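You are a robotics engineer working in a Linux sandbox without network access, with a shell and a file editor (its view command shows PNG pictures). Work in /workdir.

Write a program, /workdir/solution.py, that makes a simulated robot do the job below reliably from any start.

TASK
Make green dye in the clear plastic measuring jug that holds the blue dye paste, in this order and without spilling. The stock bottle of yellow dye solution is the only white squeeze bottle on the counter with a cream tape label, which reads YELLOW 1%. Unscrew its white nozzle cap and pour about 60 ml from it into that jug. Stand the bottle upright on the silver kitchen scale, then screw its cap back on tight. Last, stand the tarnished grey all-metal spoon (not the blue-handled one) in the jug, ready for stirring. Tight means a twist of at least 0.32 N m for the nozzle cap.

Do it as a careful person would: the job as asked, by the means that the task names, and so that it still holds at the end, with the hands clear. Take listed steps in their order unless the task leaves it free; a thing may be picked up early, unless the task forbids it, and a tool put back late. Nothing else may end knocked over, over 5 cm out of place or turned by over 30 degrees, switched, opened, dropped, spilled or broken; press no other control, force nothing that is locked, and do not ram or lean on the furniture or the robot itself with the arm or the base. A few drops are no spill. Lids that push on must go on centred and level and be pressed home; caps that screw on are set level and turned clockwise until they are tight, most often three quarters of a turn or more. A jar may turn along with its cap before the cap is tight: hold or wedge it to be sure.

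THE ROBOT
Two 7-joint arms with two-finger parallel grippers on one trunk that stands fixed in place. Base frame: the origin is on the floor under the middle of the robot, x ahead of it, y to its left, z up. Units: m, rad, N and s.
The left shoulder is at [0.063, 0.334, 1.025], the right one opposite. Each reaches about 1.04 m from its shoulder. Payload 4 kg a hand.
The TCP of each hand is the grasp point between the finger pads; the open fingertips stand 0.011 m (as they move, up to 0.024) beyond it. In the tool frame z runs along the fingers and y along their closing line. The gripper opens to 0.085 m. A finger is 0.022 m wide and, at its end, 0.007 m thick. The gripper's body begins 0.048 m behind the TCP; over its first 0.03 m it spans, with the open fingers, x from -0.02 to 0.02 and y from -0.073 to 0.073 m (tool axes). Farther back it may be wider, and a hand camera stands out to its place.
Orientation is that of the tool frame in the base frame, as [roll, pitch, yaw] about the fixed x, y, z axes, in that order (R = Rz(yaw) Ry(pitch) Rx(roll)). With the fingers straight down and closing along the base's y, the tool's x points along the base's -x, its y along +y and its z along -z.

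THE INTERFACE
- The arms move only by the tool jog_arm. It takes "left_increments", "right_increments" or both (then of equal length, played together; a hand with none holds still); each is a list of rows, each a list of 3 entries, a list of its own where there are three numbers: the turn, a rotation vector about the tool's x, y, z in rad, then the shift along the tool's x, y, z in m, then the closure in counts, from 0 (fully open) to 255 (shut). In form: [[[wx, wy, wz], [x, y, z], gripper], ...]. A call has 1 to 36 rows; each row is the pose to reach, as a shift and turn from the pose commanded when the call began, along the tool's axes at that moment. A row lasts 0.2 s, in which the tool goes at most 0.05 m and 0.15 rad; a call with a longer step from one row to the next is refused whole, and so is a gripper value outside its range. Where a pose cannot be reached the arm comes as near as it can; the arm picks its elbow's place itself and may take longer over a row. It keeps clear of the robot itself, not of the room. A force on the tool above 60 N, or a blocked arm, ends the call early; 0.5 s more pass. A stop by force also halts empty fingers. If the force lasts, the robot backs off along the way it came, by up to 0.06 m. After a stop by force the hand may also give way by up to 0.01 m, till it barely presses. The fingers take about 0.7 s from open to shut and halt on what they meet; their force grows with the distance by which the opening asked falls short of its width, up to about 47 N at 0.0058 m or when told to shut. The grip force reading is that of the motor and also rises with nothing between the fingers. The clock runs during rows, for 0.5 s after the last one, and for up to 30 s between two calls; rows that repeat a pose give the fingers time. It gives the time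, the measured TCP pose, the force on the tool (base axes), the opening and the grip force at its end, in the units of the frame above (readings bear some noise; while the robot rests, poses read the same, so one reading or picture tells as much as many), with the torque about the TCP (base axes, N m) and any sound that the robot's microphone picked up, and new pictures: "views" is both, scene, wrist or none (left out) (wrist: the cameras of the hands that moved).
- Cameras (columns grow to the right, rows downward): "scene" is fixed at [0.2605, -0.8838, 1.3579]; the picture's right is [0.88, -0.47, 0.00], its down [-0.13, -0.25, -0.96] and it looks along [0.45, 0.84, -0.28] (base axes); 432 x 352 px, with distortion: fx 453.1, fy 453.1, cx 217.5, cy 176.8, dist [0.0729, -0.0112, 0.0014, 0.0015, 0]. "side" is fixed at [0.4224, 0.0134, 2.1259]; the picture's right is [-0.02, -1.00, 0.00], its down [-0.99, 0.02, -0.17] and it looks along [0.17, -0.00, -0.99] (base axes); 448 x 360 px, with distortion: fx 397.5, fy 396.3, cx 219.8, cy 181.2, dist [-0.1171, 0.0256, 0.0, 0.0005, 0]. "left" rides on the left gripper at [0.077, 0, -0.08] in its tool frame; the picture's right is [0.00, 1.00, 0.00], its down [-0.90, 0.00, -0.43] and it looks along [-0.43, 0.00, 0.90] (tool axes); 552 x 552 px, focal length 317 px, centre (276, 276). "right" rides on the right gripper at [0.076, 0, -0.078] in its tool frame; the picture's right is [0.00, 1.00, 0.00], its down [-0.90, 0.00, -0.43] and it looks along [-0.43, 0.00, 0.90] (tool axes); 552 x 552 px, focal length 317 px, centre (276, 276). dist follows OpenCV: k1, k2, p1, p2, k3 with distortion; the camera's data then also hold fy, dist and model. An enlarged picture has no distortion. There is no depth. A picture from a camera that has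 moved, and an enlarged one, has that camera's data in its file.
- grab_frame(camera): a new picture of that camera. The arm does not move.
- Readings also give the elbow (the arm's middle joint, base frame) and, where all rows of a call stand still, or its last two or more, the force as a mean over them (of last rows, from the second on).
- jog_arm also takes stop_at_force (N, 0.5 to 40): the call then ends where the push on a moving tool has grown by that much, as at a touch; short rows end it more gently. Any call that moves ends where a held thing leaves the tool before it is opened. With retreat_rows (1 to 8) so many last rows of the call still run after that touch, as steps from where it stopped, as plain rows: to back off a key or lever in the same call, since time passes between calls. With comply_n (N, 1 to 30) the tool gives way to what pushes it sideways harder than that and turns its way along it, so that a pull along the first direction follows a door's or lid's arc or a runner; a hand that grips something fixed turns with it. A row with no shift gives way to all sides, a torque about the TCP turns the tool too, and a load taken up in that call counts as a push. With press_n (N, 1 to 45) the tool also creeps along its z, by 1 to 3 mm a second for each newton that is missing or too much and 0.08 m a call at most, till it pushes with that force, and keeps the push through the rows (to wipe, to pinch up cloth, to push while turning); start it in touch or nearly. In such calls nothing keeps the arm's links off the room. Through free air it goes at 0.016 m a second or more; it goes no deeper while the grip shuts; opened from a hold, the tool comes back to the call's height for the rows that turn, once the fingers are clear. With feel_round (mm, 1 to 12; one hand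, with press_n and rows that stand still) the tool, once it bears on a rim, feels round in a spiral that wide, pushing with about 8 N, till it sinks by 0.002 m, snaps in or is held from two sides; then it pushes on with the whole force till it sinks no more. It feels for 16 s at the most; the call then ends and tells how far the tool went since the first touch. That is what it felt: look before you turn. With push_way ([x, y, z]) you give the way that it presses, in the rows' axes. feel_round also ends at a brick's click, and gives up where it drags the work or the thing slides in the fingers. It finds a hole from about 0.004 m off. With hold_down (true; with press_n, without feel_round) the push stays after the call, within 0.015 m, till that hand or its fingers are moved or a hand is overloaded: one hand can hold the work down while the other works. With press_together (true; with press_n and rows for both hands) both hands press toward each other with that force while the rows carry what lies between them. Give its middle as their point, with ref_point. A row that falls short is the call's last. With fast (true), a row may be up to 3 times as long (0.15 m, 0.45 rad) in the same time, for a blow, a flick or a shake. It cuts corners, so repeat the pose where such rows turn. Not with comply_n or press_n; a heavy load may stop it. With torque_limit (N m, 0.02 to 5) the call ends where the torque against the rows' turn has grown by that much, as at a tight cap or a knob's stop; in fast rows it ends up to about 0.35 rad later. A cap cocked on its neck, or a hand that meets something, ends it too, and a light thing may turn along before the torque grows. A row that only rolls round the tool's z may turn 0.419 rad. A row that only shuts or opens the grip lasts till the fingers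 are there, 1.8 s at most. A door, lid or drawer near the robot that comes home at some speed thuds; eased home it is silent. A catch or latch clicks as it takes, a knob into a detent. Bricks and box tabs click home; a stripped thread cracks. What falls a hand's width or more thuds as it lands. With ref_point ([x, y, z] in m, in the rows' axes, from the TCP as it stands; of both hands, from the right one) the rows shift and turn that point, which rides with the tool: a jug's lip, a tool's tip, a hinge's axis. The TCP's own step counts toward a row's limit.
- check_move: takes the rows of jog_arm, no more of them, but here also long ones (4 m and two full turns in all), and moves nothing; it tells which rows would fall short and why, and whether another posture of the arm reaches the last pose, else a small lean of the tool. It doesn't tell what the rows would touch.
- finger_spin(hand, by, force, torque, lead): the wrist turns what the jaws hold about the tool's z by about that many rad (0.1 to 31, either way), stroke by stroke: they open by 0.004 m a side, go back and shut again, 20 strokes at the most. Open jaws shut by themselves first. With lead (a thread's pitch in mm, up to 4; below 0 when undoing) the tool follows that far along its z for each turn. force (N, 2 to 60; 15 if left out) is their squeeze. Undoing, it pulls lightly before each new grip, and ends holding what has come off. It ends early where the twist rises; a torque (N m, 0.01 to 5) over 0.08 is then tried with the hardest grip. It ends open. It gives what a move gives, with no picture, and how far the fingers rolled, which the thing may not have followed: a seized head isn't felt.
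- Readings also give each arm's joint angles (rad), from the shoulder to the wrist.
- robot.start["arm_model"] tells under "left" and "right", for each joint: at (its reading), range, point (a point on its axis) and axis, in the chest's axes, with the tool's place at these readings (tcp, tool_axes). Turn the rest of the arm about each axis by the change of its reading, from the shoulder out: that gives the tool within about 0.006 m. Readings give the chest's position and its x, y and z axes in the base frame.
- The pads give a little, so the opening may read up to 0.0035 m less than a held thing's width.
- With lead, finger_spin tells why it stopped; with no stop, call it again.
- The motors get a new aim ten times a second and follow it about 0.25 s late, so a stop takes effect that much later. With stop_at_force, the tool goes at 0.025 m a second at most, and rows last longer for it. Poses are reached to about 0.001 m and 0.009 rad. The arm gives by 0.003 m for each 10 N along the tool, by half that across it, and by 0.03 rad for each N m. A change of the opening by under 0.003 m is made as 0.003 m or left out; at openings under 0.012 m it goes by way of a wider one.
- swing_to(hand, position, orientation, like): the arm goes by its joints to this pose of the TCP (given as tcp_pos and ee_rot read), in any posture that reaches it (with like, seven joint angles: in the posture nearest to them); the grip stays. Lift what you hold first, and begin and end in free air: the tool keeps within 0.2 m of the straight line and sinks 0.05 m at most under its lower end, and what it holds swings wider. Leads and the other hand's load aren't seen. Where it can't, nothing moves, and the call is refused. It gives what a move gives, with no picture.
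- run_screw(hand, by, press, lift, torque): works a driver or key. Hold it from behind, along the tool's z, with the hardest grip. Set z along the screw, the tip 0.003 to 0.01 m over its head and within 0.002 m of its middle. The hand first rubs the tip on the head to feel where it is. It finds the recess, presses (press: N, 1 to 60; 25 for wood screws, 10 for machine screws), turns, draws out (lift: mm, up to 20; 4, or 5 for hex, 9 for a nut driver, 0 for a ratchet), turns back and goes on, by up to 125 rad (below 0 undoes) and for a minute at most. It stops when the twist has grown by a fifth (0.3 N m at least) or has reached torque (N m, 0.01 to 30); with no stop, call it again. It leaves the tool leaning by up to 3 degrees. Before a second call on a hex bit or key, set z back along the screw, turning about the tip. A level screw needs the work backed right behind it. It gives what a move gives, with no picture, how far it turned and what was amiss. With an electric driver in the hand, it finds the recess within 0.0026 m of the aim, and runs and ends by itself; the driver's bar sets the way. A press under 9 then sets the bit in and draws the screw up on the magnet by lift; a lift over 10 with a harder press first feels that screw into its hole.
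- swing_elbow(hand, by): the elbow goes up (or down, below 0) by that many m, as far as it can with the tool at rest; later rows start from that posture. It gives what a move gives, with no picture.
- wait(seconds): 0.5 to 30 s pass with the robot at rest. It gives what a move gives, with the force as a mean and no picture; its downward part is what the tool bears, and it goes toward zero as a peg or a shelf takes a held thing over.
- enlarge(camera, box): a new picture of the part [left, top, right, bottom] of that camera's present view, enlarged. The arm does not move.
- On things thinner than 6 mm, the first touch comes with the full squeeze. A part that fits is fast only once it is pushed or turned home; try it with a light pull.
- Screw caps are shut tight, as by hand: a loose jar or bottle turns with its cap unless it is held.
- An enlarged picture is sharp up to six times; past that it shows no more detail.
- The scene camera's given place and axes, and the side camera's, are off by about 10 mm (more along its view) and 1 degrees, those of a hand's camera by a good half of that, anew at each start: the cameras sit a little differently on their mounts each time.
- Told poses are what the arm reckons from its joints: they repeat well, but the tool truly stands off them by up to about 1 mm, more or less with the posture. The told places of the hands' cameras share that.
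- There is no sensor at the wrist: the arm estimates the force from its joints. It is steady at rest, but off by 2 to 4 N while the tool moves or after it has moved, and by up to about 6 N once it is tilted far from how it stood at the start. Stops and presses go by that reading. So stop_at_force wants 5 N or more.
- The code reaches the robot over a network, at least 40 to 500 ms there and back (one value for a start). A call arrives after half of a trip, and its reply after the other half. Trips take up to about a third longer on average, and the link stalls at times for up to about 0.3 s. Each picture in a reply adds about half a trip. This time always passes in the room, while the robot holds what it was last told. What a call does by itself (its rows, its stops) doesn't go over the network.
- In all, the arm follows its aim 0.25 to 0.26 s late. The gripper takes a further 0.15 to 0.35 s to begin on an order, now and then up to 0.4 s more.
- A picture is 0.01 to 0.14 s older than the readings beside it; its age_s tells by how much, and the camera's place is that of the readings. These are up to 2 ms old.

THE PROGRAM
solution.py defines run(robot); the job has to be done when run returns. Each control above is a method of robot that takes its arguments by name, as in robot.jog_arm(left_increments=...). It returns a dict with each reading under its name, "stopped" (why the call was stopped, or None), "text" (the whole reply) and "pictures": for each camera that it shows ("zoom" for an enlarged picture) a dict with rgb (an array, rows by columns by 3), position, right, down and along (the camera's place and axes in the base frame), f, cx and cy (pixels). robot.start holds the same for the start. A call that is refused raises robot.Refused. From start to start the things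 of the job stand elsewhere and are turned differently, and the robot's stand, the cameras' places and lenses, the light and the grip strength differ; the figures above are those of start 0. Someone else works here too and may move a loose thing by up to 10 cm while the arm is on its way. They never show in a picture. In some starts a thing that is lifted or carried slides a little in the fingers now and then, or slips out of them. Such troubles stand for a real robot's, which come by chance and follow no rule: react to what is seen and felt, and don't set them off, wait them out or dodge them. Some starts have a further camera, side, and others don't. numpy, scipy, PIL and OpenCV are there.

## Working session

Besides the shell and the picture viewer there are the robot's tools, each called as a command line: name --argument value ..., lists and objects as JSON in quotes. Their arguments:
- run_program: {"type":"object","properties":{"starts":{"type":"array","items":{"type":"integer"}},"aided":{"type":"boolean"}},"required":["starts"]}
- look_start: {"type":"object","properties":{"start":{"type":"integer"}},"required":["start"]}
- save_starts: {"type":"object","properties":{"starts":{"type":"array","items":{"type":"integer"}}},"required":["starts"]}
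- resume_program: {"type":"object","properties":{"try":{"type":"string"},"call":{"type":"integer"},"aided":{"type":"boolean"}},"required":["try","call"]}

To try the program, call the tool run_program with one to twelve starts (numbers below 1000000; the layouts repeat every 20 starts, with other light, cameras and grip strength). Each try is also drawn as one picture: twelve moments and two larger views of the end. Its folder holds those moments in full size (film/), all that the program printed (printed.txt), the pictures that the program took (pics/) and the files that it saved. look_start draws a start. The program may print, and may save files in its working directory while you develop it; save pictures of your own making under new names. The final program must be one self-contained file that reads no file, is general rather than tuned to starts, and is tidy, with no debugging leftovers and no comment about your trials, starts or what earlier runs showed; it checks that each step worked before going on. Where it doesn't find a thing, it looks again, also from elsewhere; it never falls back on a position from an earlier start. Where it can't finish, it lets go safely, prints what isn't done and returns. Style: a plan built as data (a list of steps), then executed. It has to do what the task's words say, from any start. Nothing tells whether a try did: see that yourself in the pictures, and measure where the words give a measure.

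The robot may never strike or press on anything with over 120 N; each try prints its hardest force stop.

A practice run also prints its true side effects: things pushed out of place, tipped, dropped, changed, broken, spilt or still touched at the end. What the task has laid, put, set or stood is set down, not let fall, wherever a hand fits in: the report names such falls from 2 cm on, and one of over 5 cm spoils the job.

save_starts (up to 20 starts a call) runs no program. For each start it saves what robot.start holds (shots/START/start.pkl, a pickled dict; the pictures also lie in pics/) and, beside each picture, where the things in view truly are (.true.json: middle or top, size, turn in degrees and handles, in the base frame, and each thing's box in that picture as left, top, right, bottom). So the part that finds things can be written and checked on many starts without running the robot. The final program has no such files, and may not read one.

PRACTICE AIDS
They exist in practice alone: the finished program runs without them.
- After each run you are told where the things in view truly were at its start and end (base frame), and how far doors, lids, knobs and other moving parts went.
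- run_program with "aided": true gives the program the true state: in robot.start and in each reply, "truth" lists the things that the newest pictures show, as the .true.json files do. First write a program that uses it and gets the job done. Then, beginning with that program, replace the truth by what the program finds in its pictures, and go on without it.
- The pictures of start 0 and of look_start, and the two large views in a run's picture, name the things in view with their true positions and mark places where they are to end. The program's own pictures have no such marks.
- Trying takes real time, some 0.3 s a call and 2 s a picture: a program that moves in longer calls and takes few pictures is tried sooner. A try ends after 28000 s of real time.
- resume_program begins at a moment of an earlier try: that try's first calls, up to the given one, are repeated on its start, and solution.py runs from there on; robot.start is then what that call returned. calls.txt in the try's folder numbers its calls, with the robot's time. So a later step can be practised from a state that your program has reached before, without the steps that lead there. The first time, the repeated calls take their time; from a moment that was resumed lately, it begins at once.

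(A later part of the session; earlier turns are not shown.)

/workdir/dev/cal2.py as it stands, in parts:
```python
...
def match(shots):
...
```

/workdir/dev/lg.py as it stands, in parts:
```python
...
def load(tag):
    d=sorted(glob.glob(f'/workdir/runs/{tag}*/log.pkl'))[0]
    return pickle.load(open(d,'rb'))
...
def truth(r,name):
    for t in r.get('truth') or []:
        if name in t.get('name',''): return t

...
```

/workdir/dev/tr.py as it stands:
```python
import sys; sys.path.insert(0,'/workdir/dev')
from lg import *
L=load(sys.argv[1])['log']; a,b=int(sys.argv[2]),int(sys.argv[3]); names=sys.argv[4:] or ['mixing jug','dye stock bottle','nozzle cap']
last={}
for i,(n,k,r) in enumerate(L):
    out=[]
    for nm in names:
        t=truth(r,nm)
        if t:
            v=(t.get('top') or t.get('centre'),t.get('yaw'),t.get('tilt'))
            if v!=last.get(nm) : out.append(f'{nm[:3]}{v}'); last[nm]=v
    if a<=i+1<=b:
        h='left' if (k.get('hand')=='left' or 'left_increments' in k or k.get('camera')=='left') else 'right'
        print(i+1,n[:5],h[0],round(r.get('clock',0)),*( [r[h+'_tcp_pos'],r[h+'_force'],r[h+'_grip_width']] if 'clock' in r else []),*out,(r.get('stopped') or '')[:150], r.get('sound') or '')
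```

View /workdir/m.png

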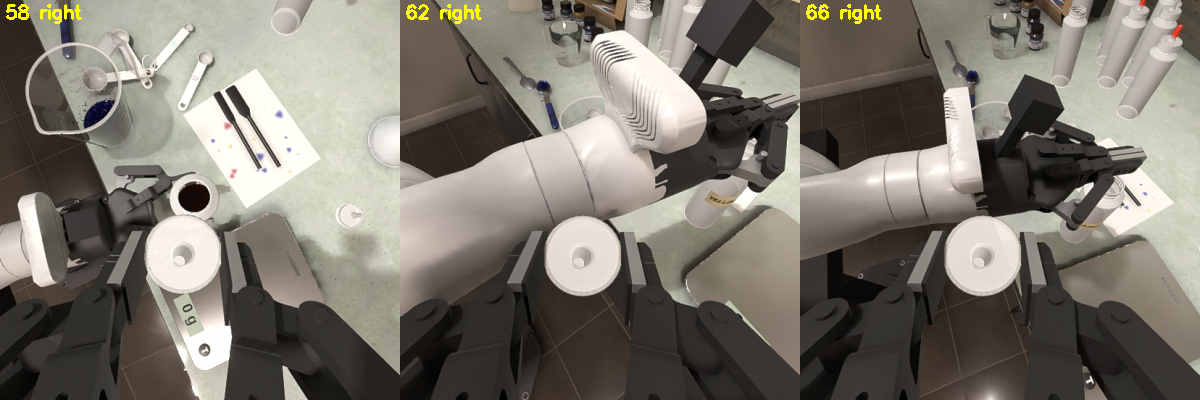

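```bash
cd /workdir/runs && cat 016_start6/printed.txt | tail; cat 016_start5/printed.txt | tail; ls 016_start6/film; tail -12 016_start6/calls.txt; cd ../dev; python - <<'E'
from lg import *
for tag in ('016_start5','016_start6'):
    L=load(tag)['log']
    print(L[59][2]['text'][:1500])
    print(truth(L[59][2],'dye stock'))
E
```

```text
== stopped: the jug was not found
== stopped: the jug was not found
00_0s.png
01_19s.png
02_25s.png
03_35s.png
04_56s.png
05_83s.png
06_90s.png
07_107s.png
08_122s.png
09_139s.png
10_149s.png
11_164s.png
55 149.2 s jog_arm
56 150.8 s jog_arm
57 153.2 s jog_arm
58 153.3 s grab_frame
59 156.7 s swing_to
60 158.5 s jog_arm
61 160.1 s swing_to
62 160.4 s grab_frame
63 161.3 s swing_to
64 161.4 s grab_frame
65 163.9 s swing_to
66 164.1 s grab_frame
clock: 162.6
left_tcp_pos: [0.6363, 0.0811, 1.1183]
left_ee_rot: [-2.471, -1.571, -0.667]
left_force: [1.2, -1.8, 1.4]
left_ft_torque: [0.36, 0.07, 0.23]
left_grip_width: 0.0491
left_finger_force: 40.6
left_joint angles: [0.915, 0.522, 0.223, 2.108, -0.819, -1.119, 0.29]
left_elbow: [0.1931, 0.166, 1.3889]
right_tcp_pos: [0.5457, -0.4667, 1.1537]
right_ee_rot: [3.14, -0.834, 0.527]
right_force: [-0.8, 1.5, -2.6]
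right_ft_torque: [-0.45, -0.29, 0.03]
right_grip_width: 0.0379
right_finger_force: 41.5
right_joint angles: [-0.663, 0.183, 0.073, 1.637, -0.883, 1.178, 1.555]
right_elbow: [0.117, -0.382, 1.438]
left joints allow a turn about the tool's z of: [6.109, -4.712]
chest position: [0.0001, -0.0, 1.0248]
chest axes: [[1.0, 0.0, 0.0], [0.0, 1.0, 0.0], [0.0, 0.0, 1.0]]
heard: thud
{'name': 'dye stock bottle', 'centre': [0.641, 0.081, 1.067], 'size': [0.051, 0.051, 0.162], 'yaw': 134.0, 'tilt': 0, 'foot_top_z': [0.986, 1.148]}
clock: 158.5
left_tcp_pos: [0.6688, -0.1553, 1.1084]
left_ee_rot: [-2.136, -1.571, -1.183]
left_force: [3.1, -1.1, -0.3]
left_ft_torque: [-0.27, 0.26, -0.22]
left_grip_width: 0.0327
left_finger_force: 1.5
left_joint angles: [1.033, 0.784, 0.133, 1.539, -0.997, -0.96, 0.599]
left_elbow: [0.217, 0.077, 1.322]
right_tcp_pos: [0.4965, -0.4176, 1.1527]
right_ee_rot: [3.141, -0.838, 0.522]
right_force: [0.1, -0.2, -0.9]
right_ft_torque: [0.22, -0.2, -0.07]
right_grip_width: 0.0376
right_finger_force: 47.6
right_joint angles: [-0.457, 0.014, 0.258, 1.833, -0.887, 1.141, 1.562]
right_elbow: [0.0641, -0.3379, 1.445]
left joints allow a turn about the tool's z of: [6.283, -5.76]
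chest position: [0.0, 0.0001, 1.0249]
chest axes: [[1.0, 0.0, -0.0001], [0.0, 1.0, 0.0], [0.0001, 0.0, 1.0]]
stopped in row 7 (left hand): the held thing left the tool; the commanded pose is now the measured one
{'name': 'dye stock bottle', 'centre': [0.682, -0.157, 0.981], 'size': [0.051, 0.051, 0.162], 'yaw': -24.0, 'tilt': 0, 'foot_top_z': [0.9, 1.061]}
```

View /workdir/runs/016_start6/film.png

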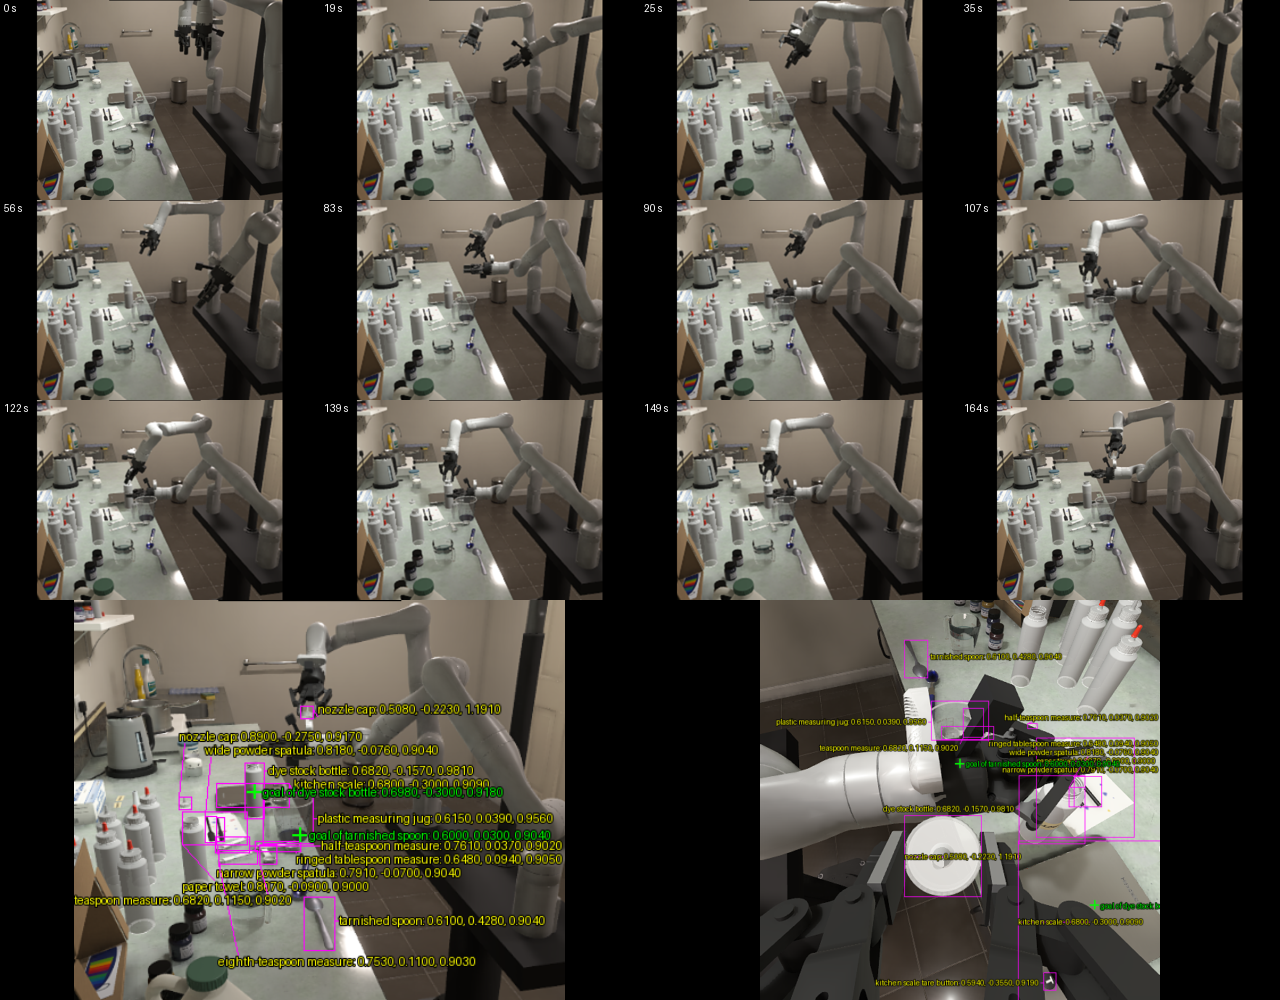

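```bash
cd /workdir/dev && python - <<'E'
from lg import *
import re,collections,os
C=collections.Counter(); S=collections.Counter()
for d in sorted(glob.glob('/workdir/runs/01[3-6]*/log.pkl')):
    L=pickle.load(open(d,'rb'))['log']; F=collections.defaultdict(list)
    g={'left':0,'right':0}
    for n,k,r in L:
        if r.get('stopped'): C[re.sub(r'[\d.]+','#',r['stopped'])]+=1
        for l in r['text'].split('\n'):
            if not re.match(r'(clock|left_|right_|chest|left joints|right joints|truth)',l): S[re.sub(r'-?[\d.]+','#',l)[:150]]+=1
        for h in g:
            if f'{h}_increments' in k: g[h]=k[f'{h}_increments'][-1][2]
            if g[h]==255 and f'{h}_grip_width' in r:
                w=r[f'{h}_grip_width']; F['bottle' if w>.044 else 'cap' if w>.03 else 'spoon'].append((w,r[f'{h}_finger_force']))
    print(d.split('/')[-2],{k:(np.min(v,0),np.max(v,0)) for k,v in F.items()}.__repr__().replace('array','').replace(' ',''))
print(C); 
for s,c in S.most_common(30): print(c,s)
E
cat clear.py t3.py
```

```text
014_start0 {'bottle':(([0.0504,43.8]),([0.0508,46.8])),'cap':(([0.0372,45.3]),([0.0384,47.2]))}
015_start1 {'bottle':(([0.0487,37.5]),([0.0509,42.1])),'cap':(([0.0372,40.9]),([0.0379,42.4]))}
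015_start2 {'bottle':(([0.0499,44.]),([0.0505,47.1])),'cap':(([0.0371,44.5]),([0.0383,47.4]))}
015_start3 {'bottle':(([0.0504,40.1]),([0.0504,42.1])),'cap':(([0.0376,40.7]),([0.038,42.5])),'spoon':(([0.0167,41.5]),([0.0167,42.1]))}
015_start4 {'bottle':(([0.0492,36.]),([0.05,41.8])),'cap':(([0.0377,39.8]),([0.0381,41.3])),'spoon':(([0.017,40.2]),([0.017,41.1]))}
016_start10 {'bottle':(([0.0492,35.]),([0.0508,40.])),'cap':(([0.0372,36.9]),([0.0379,40.3])),'spoon':(([0.0168,39.3]),([0.0168,40.5]))}
016_start11 {'bottle':(([0.0488,34.1]),([0.0505,39.8])),'cap':(([0.0376,38.8]),([0.038,40.3])),'spoon':(([0.0135,39.3]),([0.0168,40.2]))}
016_start19 {'bottle':(([0.0491,38.4]),([0.0491,41.])),'cap':(([0.0372,39.6]),([0.038,41.2])),'spoon':(([0.0148,40.4]),([0.0168,41.2]))}
016_start5 {'bottle':(([0.0491,39.2]),([0.0504,40.8])),'cap':(([0.0372,39.9]),([0.0379,41.5]))}
016_start6 {'bottle':(([0.0492,45.3]),([0.0492,46.6])),'cap':(([0.0327,1.5]),([0.038,48.1])),'spoon':(([0.,38.3]),([0.,38.8]))}
016_start7 {'bottle':(([0.0488,46.2]),([0.0493,49.5])),'cap':(([0.0375,48.8]),([0.038,50.1])),'spoon':(([0.0155,48.6]),([0.0173,50.5]))}
016_start8 {'bottle':(([0.0492,39.1]),([0.0492,41.3])),'cap':(([0.0372,39.9]),([0.0384,41.5])),'spoon':(([0.0167,40.3]),([0.0167,41.4]))}
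016_start9 {'bottle':(([0.0493,42.2]),([0.0503,47.5])),'cap':(([0.0377,46.8]),([0.0381,48.2])),'spoon':(([0.0173,47.1]),([0.0173,48.4]))}
Counter({'stopped in row # (right hand): the torque grew by the amount asked; the commanded pose is now the measured one': 37, 'stopped in row # (left hand): the held thing left the tool; the commanded pose is now the measured one': 1})
535 taken
37 stopped in row # (right hand): the torque grew by the amount asked; the commanded pose is now the measured one
8 # times; it has an f, cx and cy of its own
2 heard: thud
1 stopped in row # (left hand): the held thing left the tool; the commanded pose is now the measured one
import sys; sys.path.insert(0,'/workdir/dev')
from lg import *
from sol import *
# hand points in tool frame at w=.05
pts=[]
def seg(a,b,hx):
    for t in np.linspace(0,1,8):
        y,z=np.array(a)*(1-t)+np.array(b)*t
        for x in np.linspace(-hx,hx,5):
            for s in (-1,1): pts.append([x,s*y,z])
seg((.033,.021),(.036,-.015),.011); seg((.036,-.015),(.058,-.026),.0135); seg((.058,-.026),(.069,-.075),.0135); seg((.069,-.075),(.04,-.09),.0135)
seg((.045,-.02),(.02,-.075),.0195)
for z in np.linspace(-.07,-.2,10):
    for a in np.linspace(0,6.28,16): pts.append([.04*np.cos(a),.045*np.sin(a),z])
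cam=[[x,y,z] for x in (.055,.1) for y in (-.022,0,.022) for z in (-.075,-.11)]
H=np.array(pts+cam)
B=np.array([[r*np.cos(a),r*np.sin(a),z] for r,z in [(.0253,z) for z in np.linspace(0,.141,15)]+[(.0177,.148),(.0162,.1615)] for a in np.linspace(0,6.28,24)])
J=[[r*np.cos(a),r*np.sin(a),z] for r,z in [(.0566,.1124),(.0538,.1124),(.054,.10),(.052,.085),(.05,.07)] for a in np.linspace(0,6.28,120)]
J+=[[r*np.cos(radians(31))+w*.5,r*np.sin(radians(31))-w*.86,z] for r in np.linspace(.055,.092,8) for z in (.105,.09) for w in (-.01,0,.01)]
J=np.array(J)
from scipy.spatial import cKDTree
K=cKDTree(J)
def clear(t,dx,beside,over):
    A=turn([radians(t),0,0]); b=pose(np.array([dx,beside,JUG_HEIGHT+over])-A@LIP,A); T=b@np.linalg.inv(BOTTLE_IN_HAND)
    return K.query(place(T,H))[0].min()*1000,K.query(place(b,B))[0].min()*1000
print('old')
for t,b,o in POUR_PATH: print(t,np.round(clear(t,0,b,o),1))
print('005',[np.round(clear(t,0,np.interp(t,[0,30,60,72],[0.099,0.06,0.02,0.012]),np.interp(t,[0,30,60,72,90],[0.2065,0.19,0.16,0.145,0.135])-.111),1) for t in (45,60,65,72,80,84)])
for dx in (0,-.008,-.012):
  for b in (.008,.012,.016):
    print(dx,b,[np.round(clear(t,dx,b,o)).tolist() for t,o in ((66,.044),(72,.037),(80,.03),(88,.024))])
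P=np.array([[0,.085,.182],[15,.07,.165],[30,.055,.132],[45,.04,.093],[60,.024,.058],[72,.013,.039],[80,.010,.030],[90,.010,.024]])
for t in range(0,91,5): print(t,np.round(clear(t,-.010,*[np.interp(t,P[:,0],P[:,k]) for k in (1,2)]),1))
for lv in (.07,.08,.09,.1): v=millilitres(lv); print(lv,v,np.degrees([tilt_that_keeps(v),tilt_that_keeps(v-60)]))
import sys,glob,pickle,time,json; sys.path.insert(0,'/workdir/dev')
import sol as S
from sol import *
np.set_printoptions(precision=2,suppress=True,linewidth=170)
class R: pass
for s in range(20):
    r=R(); r.start=pickle.load(open(f'/workdir/shots/{s}/start.pkl','rb')); job=Job(r)
    t={x['name']:x for x in json.load(open(f'/workdir/shots/{s}/pics/000_scene.true.json'))['things']}
    P=lambda p:np.r_[p[:2],.9]
    job.places={BOTTLE_KIND:pose(P(t['dye stock bottle']['centre'])),JUG_KIND:upright(P(t['mixing jug']['top']),radians(-149)),SCALE_KIND:pose(P(t['kitchen scale pan']['top'])),SPOON_KIND:upright(P(t['tarnished spoon']['centre']),radians(t['tarnished spoon']['yaw']))}
    out=[]; S.report=out.append; t0=time.time()
    foot=job.places[BOTTLE_KIND][:3,3]; az=free_azimuth(job,foot,radians(-10)); az2=free_azimuth(job,pan_middle(job),radians(-40))
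    job.held_bottle=BOTTLE_IN_HAND; job.held_spoon=SPOON_IN_HAND
    L,Rr=job.left,job.right
    chk={'stage':L.posture(shifted(around_bottle(foot,az,.10),UP*.15),WRIST_UP),'p0':L.posture(pouring(job,0),WRIST_UP),'p85':L.posture(pouring(job,1.5),WRIST_UP),'over':L.posture(holding(job,upright(pan_middle(job)+UP*.12,az2)),WRIST_UP),
      'sp':L.posture(clear_of_spoon(job),WRIST_DOWN),'sp1':L.posture(over_spoon(job,.1),WRIST_DOWN),'sp0':L.posture(over_spoon(job,0),WRIST_DOWN),'spj':L.posture(spoon_in_jug(job,.146)@np.linalg.inv(SPOON_IN_HAND),WRIST_DOWN)}
    for k in (BOTTLE_KIND,JUG_KIND,SCALE_KIND,SPOON_KIND):
        for i,(h,*v) in enumerate(k.views): chk[k.name+str(i)]=job.arms[h].posture(vantage(job.places[k][:3,3]+UP*k.height,*v),WRIST_DOWN)
    sp=[stroke_span(job,p+UP*.164) for p in (foot,pan_middle(job))]
    print(s,[o[11:] for o in out],np.degrees(sp).round().tolist(),'fail',[k for k,v in chk.items() if v is None],round(time.time()-t0,1))
    if s in(0,3):
        for k in ('stage','p0','p85','over','sp','sp0','spj'): print('   ',k,chk[k])
print([job.arms[h].posture(vantage(*v),WRIST_DOWN) is not None for h,*v in SURVEY])
for k in (BOTTLE_KIND,JUG_KIND,SCALE_KIND,SPOON_KIND): print(k.name,[vantage(job.places[k][:3,3]+UP*k.height,*v)[:3,3] for h,*v in k.views])
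```

```bash
cd /workdir/dev && for s in 11 19 7; do grep -A12 "pick up the grey" ../runs/016_start$s/lines.txt; n=$(grep "pick up the grey" ../runs/016_start$s/lines.txt | awk '{print $1}'); python tr.py 016_start$s $((n+6)) 300 'tarnished spoon' | grep -v grab_ | cut -c1-170; done; grep -h "held cap\|neck \|cap from" ../runs/016_start{7,8,9,10,11,19}/lines.txt
```

```text
132   292 == pick up the grey spoon
135   301  grey spoon near [0.6098 0.3779] 0.86
137   303  grey spoon near [0.6098 0.3784] 0.81
141   309  spoon width 0.0168
142   312 == stand the spoon in the jug
144   314  jug near [ 0.599  -0.0205] 0.67
147   321  jug near [ 0.5988 -0.0198] 0.59
149   321  held spoon [-12.1   0.7  -1.3] [-4.1  4.5  0.2] 0.71
152   324  held spoon [-18.7   1.   -0.5] [-2.7  5.7 -0.1] 0.69
158   331  spoon stands [ 0.571 -0.004  0.905] [-0.55  0.32 -0.77] 0.70
158   331 == take the hands clear
160   335 == done, with about 62 ml poured
rss 721 MB cpu 20
138 jog_a l 304 [0.6107, 0.4403, 0.9351] [-0.6, -0.6, -0.6] 0.0353  
139 jog_a l 306 [0.6101, 0.4401, 0.9235] [-0.2, -0.2, 0.9] 0.0353  
140 jog_a l 308 [0.6103, 0.4402, 0.9249] [-0.5, 0.1, 1.9] 0.0168 tar([0.61, 0.378, 0.905], -90.0, 0)  
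141 jog_a l 309 [0.6108, 0.4407, 0.9432] [-0.7, -1.5, -1.4] 0.0168 tar([0.611, 0.378, 0.923], -90.0, 0)  
142 jog_a l 312 [0.4799, 0.4407, 1.1634] [-0.4, 0.2, -1.6] 0.0149 tar([0.48, 0.392, 1.138], -91.0, 5)  
143 swing r 314 [0.4442, -0.2399, 1.1397] [-1.0, 1.7, 3.3] 0.0548  
145 swing l 320 [0.5634, 0.0737, 1.1965] [0.7, 1.2, -1.2] 0.0149 tar([0.554, 0.079, 1.142], 150.0, 57)  
146 jog_a l 321 [0.6434, -0.0465, 1.1815] [-0.8, 2.0, -0.2] 0.0149 tar([0.634, -0.041, 1.127], 149.0, 57)  
150 jog_a l 324 [0.6374, -0.0391, 1.0882] [0.9, 2.1, 0.4] 0.0135 tar([0.628, -0.035, 1.039], 150.0, 54)  
153 jog_a l 326 [0.634, -0.0378, 1.0389] [-0.5, 0.8, 0.7] 0.0135 tar([0.624, -0.033, 0.99], 150.0, 52)  
154 jog_a l 328 [0.6343, -0.0378, 1.0318] [-0.9, 1.2, 3.9] 0.0135 tar([0.624, -0.033, 0.983], 150.0, 52)  
155 jog_a l 329 [0.6339, -0.0377, 1.0291] [-0.5, 0.7, 0.8] 0.0353 tar([0.624, -0.031, 0.98], 151.0, 46)  
156 jog_a l 331 [0.5737, 0.0026, 1.0978] [-0.2, 1.6, -0.3] 0.0353 tar([0.62, -0.032, 0.979], 150.0, 50)  
159 jog_a l 334 [0.5434, 0.0022, 1.2001] [1.9, 0.9, -0.9] 0.0851  
160 jog_a r 335 [0.4138, -0.24, 1.2003] [-0.1, 3.1, 2.1] 0.0848  
132   334 == pick up the grey spoon
135   345  grey spoon near [0.6608 0.326 ] 0.83
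137   347  grey spoon near [0.6608 0.3279] 0.70
141   355  spoon width 0.0168
142   359 == stand the spoon in the jug
144   361  jug near [ 0.6504 -0.0728] 0.72
147   369  jug near [ 0.6504 -0.0726] 0.63
149   369  held spoon [-11.   -1.5  -2.7] [-4.9  3.1 -0. ] 0.74
152   373  held spoon [-6.2 -1.3 -4. ] [-4.1  3.2 -0.4] 0.70
158   382  spoon stands [ 0.618 -0.056  0.904] [-0.57  0.3  -0.76] 0.67
158   382 == take the hands clear
160   387 == done, with about 58 ml poured
rss 720 MB cpu 20
138 jog_a l 349 [0.6611, 0.3902, 0.9349] [-0.4, -1.2, 0.1] 0.0352  
139 jog_a l 351 [0.6619, 0.3903, 0.9228] [1.1, -0.5, 0.5] 0.0352  
140 jog_a l 353 [0.662, 0.3902, 0.9241] [0.7, -0.2, 3.1] 0.0168 tar([0.661, 0.328, 0.904], -91.0, 0)  
141 jog_a l 355 [0.6617, 0.3907, 0.9434] [-0.9, -0.5, -2.5] 0.0168 tar([0.661, 0.328, 0.924], -91.0, 0)  
142 jog_a l 359 [0.4799, 0.3896, 1.1635] [0.4, 0.3, -0.5] 0.0168 tar([0.479, 0.327, 1.144], -91.0, 0)  
143 swing r 361 [0.4959, -0.2934, 1.1394] [-0.9, -0.8, -0.9] 0.0556 tar([0.479, 0.328, 1.144], -91.0, 0)  
145 swing l 367 [0.6148, 0.0215, 1.1969] [-3.2, -2.0, -3.3] 0.0156 tar([0.6, 0.03, 1.139], 150.0, 54)  
146 jog_a l 369 [0.6956, -0.0987, 1.1814] [-3.5, -1.5, -2.2] 0.0152 tar([0.682, -0.091, 1.126], 150.0, 54)  
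150 jog_a l 373 [0.6873, -0.0935, 1.0906] [-1.5, -1.8, -1.7] 0.0148 tar([0.673, -0.087, 1.037], 150.0, 52)  
153 jog_a l 376 [0.6898, -0.095, 1.0501] [-2.1, -1.6, -1.3] 0.0148 tar([0.675, -0.088, 0.997], 151.0, 52)  
154 jog_a l 378 [0.6898, -0.0946, 1.0403] [-2.3, -2.5, -0.9] 0.0148 tar([0.675, -0.088, 0.987], 151.0, 52)  
155 jog_a l 380 [0.6898, -0.0946, 1.0404] [-2.0, -2.7, -0.9] 0.0356 tar([0.668, -0.083, 0.979], 152.0, 50)  
156 jog_a l 382 [0.6279, -0.0508, 1.1051] [-3.5, -1.5, -2.9] 0.0356  
159 jog_a l 386 [0.598, -0.0512, 1.2001] [-3.7, -1.8, -1.2] 0.0852  
160 jog_a r 387 [0.4657, -0.2938, 1.2] [-1.4, -1.0, -0.6] 0.0852  
134   334 == pick up the grey spoon
137   346  grey spoon near [0.6112 0.3792] 0.89
139   348  grey spoon near [0.6108 0.3809] 0.84
143   356  spoon width 0.0173
144   359 == stand the spoon in the jug
146   362  jug near [ 0.5993 -0.0224] 0.67
149   370  jug near [ 0.599  -0.0225] 0.68
151   370  held spoon [-5.8 -0.5 -2.3] [-3.5  2.5 -0.3] 0.85
154   374  held spoon [-6.3 -0.3 -2.8] [-3.4  2.6 -0.2] 0.77
160   384  spoon stands [ 0.568 -0.005  0.904] [-0.56  0.31 -0.77] 0.72
160   384 == take the hands clear
162   389 == done, with about 60 ml poured
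rss 717 MB cpu 20
140 jog_a l 350 [0.6114, 0.443, 0.935] [-1.4, 0.1, -1.0] 0.0352  
141 jog_a l 352 [0.6115, 0.4432, 0.9231] [-0.8, 0.4, -1.6] 0.0352  
142 jog_a l 354 [0.6116, 0.4433, 0.9243] [-1.0, 0.4, 0.2] 0.0173 tar([0.611, 0.378, 0.905], -91.0, 0)  
143 jog_a l 356 [0.6113, 0.4427, 0.9433] [-1.0, 0.9, -2.2] 0.0173 tar([0.61, 0.377, 0.924], -91.0, 0)  
144 jog_a l 359 [0.4803, 0.4428, 1.1627] [-0.2, -0.2, -2.5] 0.0173 tar([0.479, 0.378, 1.143], -91.0, 0)  
145 swing r 362 [0.4441, -0.2435, 1.1391] [-1.0, -1.0, -0.1] 0.0548  
147 swing l 368 [0.5638, 0.0726, 1.1969] [0.8, 0.4, -2.5] 0.0173 tar([0.543, 0.085, 1.133], 150.0, 53)  
148 jog_a l 370 [0.6441, -0.0479, 1.1818] [0.1, -0.4, -1.0] 0.0155 tar([0.63, -0.04, 1.124], 150.0, 54)  
152 jog_a l 374 [0.6391, -0.045, 1.0936] [1.0, 0.0, -1.6] 0.0155 tar([0.622, -0.037, 1.037], 151.0, 52)  
155 jog_a l 378 [0.6387, -0.0445, 1.049] [1.5, -0.7, -1.2] 0.0155 tar([0.622, -0.036, 0.992], 150.0, 52)  
156 jog_a l 380 [0.6389, -0.0441, 1.0388] [1.0, -1.6, -0.2] 0.0155 tar([0.622, -0.036, 0.982], 150.0, 52)  
157 jog_a l 382 [0.6389, -0.044, 1.0385] [1.2, -1.6, -0.6] 0.0352 tar([0.618, -0.033, 0.979], 151.0, 50)  
158 jog_a l 384 [0.5755, -0.0012, 1.1039] [0.1, -1.3, -3.2] 0.0352  
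161 jog_a l 387 [0.5464, -0.0015, 1.1999] [1.3, 0.6, -2.8] 0.0853  
162 jog_a r 389 [0.4137, -0.2437, 1.2004] [-0.9, 0.5, 0.5] 0.0848  
 32   110  cap from above [0.2 0.3 0. ] 0.77
 58   172  held cap [0.3 0.4 1.2] [-0.5  1.3  0. ] 0.86
 93   248  held cap [-0.2 -0.1 -0.2] [-0.  -0.1  0. ] 0.94
 93   248  neck [ 0.1 -1.4  0. ] 0.93
 32    99  cap from above [2.1 0.1 0. ] 0.66
 58   150  held cap [ 1.7 -0.5  2.8] [-0.  1. -0.] 0.97
 91   212  held cap [-0.1  0.   0.4] [-0.3  0.1  0. ] 0.95
 91   212  neck [ 2.  -2.9 -0.4] 0.72
 32   101  cap from above [0.  2.2 0. ] 0.55
 58   155  held cap [ 1.8  0.4 -0.9] [0.3 0.6 0. ] 0.81
 91   214  held cap [-0.3  0.5  0.4] [-0.5  0.3 -0. ] 0.88
 91   214  neck [ 0.3  2.1 -0. ] 0.87
 32   101  cap from above [1.2 1.4 0. ] 0.62
 58   154  held cap [ 2.4  0.1 -0.6] [0.6 0.5 0. ] 0.88
 91   215  held cap [-4.7  0.2  3.3] [ 0.  -3.4  0. ] 0.91
 91   215  neck [ 1.7 -1.9  0. ] 0.97
 32   103  cap from above [0.2 2.1 0. ] 0.75
 58   156  held cap [1.8 1.  1.2] [-0.2  1.5  0. ] 0.84
 91   216  held cap [-0.4  0.3 -0.6] [ 0.4 -0.  -0. ] 0.91
 91   216  neck [-0.6  0.9 -0. ] 0.85
 32   115  cap from above [3.  0.2 0. ] 0.67
 58   176  held cap [ 1.2 -0.4  3.8] [0.2 1.  0. ] 0.97
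 91   248  held cap [-0.  -0.5 -0.1] [ 0.6 -0.2 -0. ] 0.97
 91   248  neck [ 2.3 -5.5  0. ] 0.72
```

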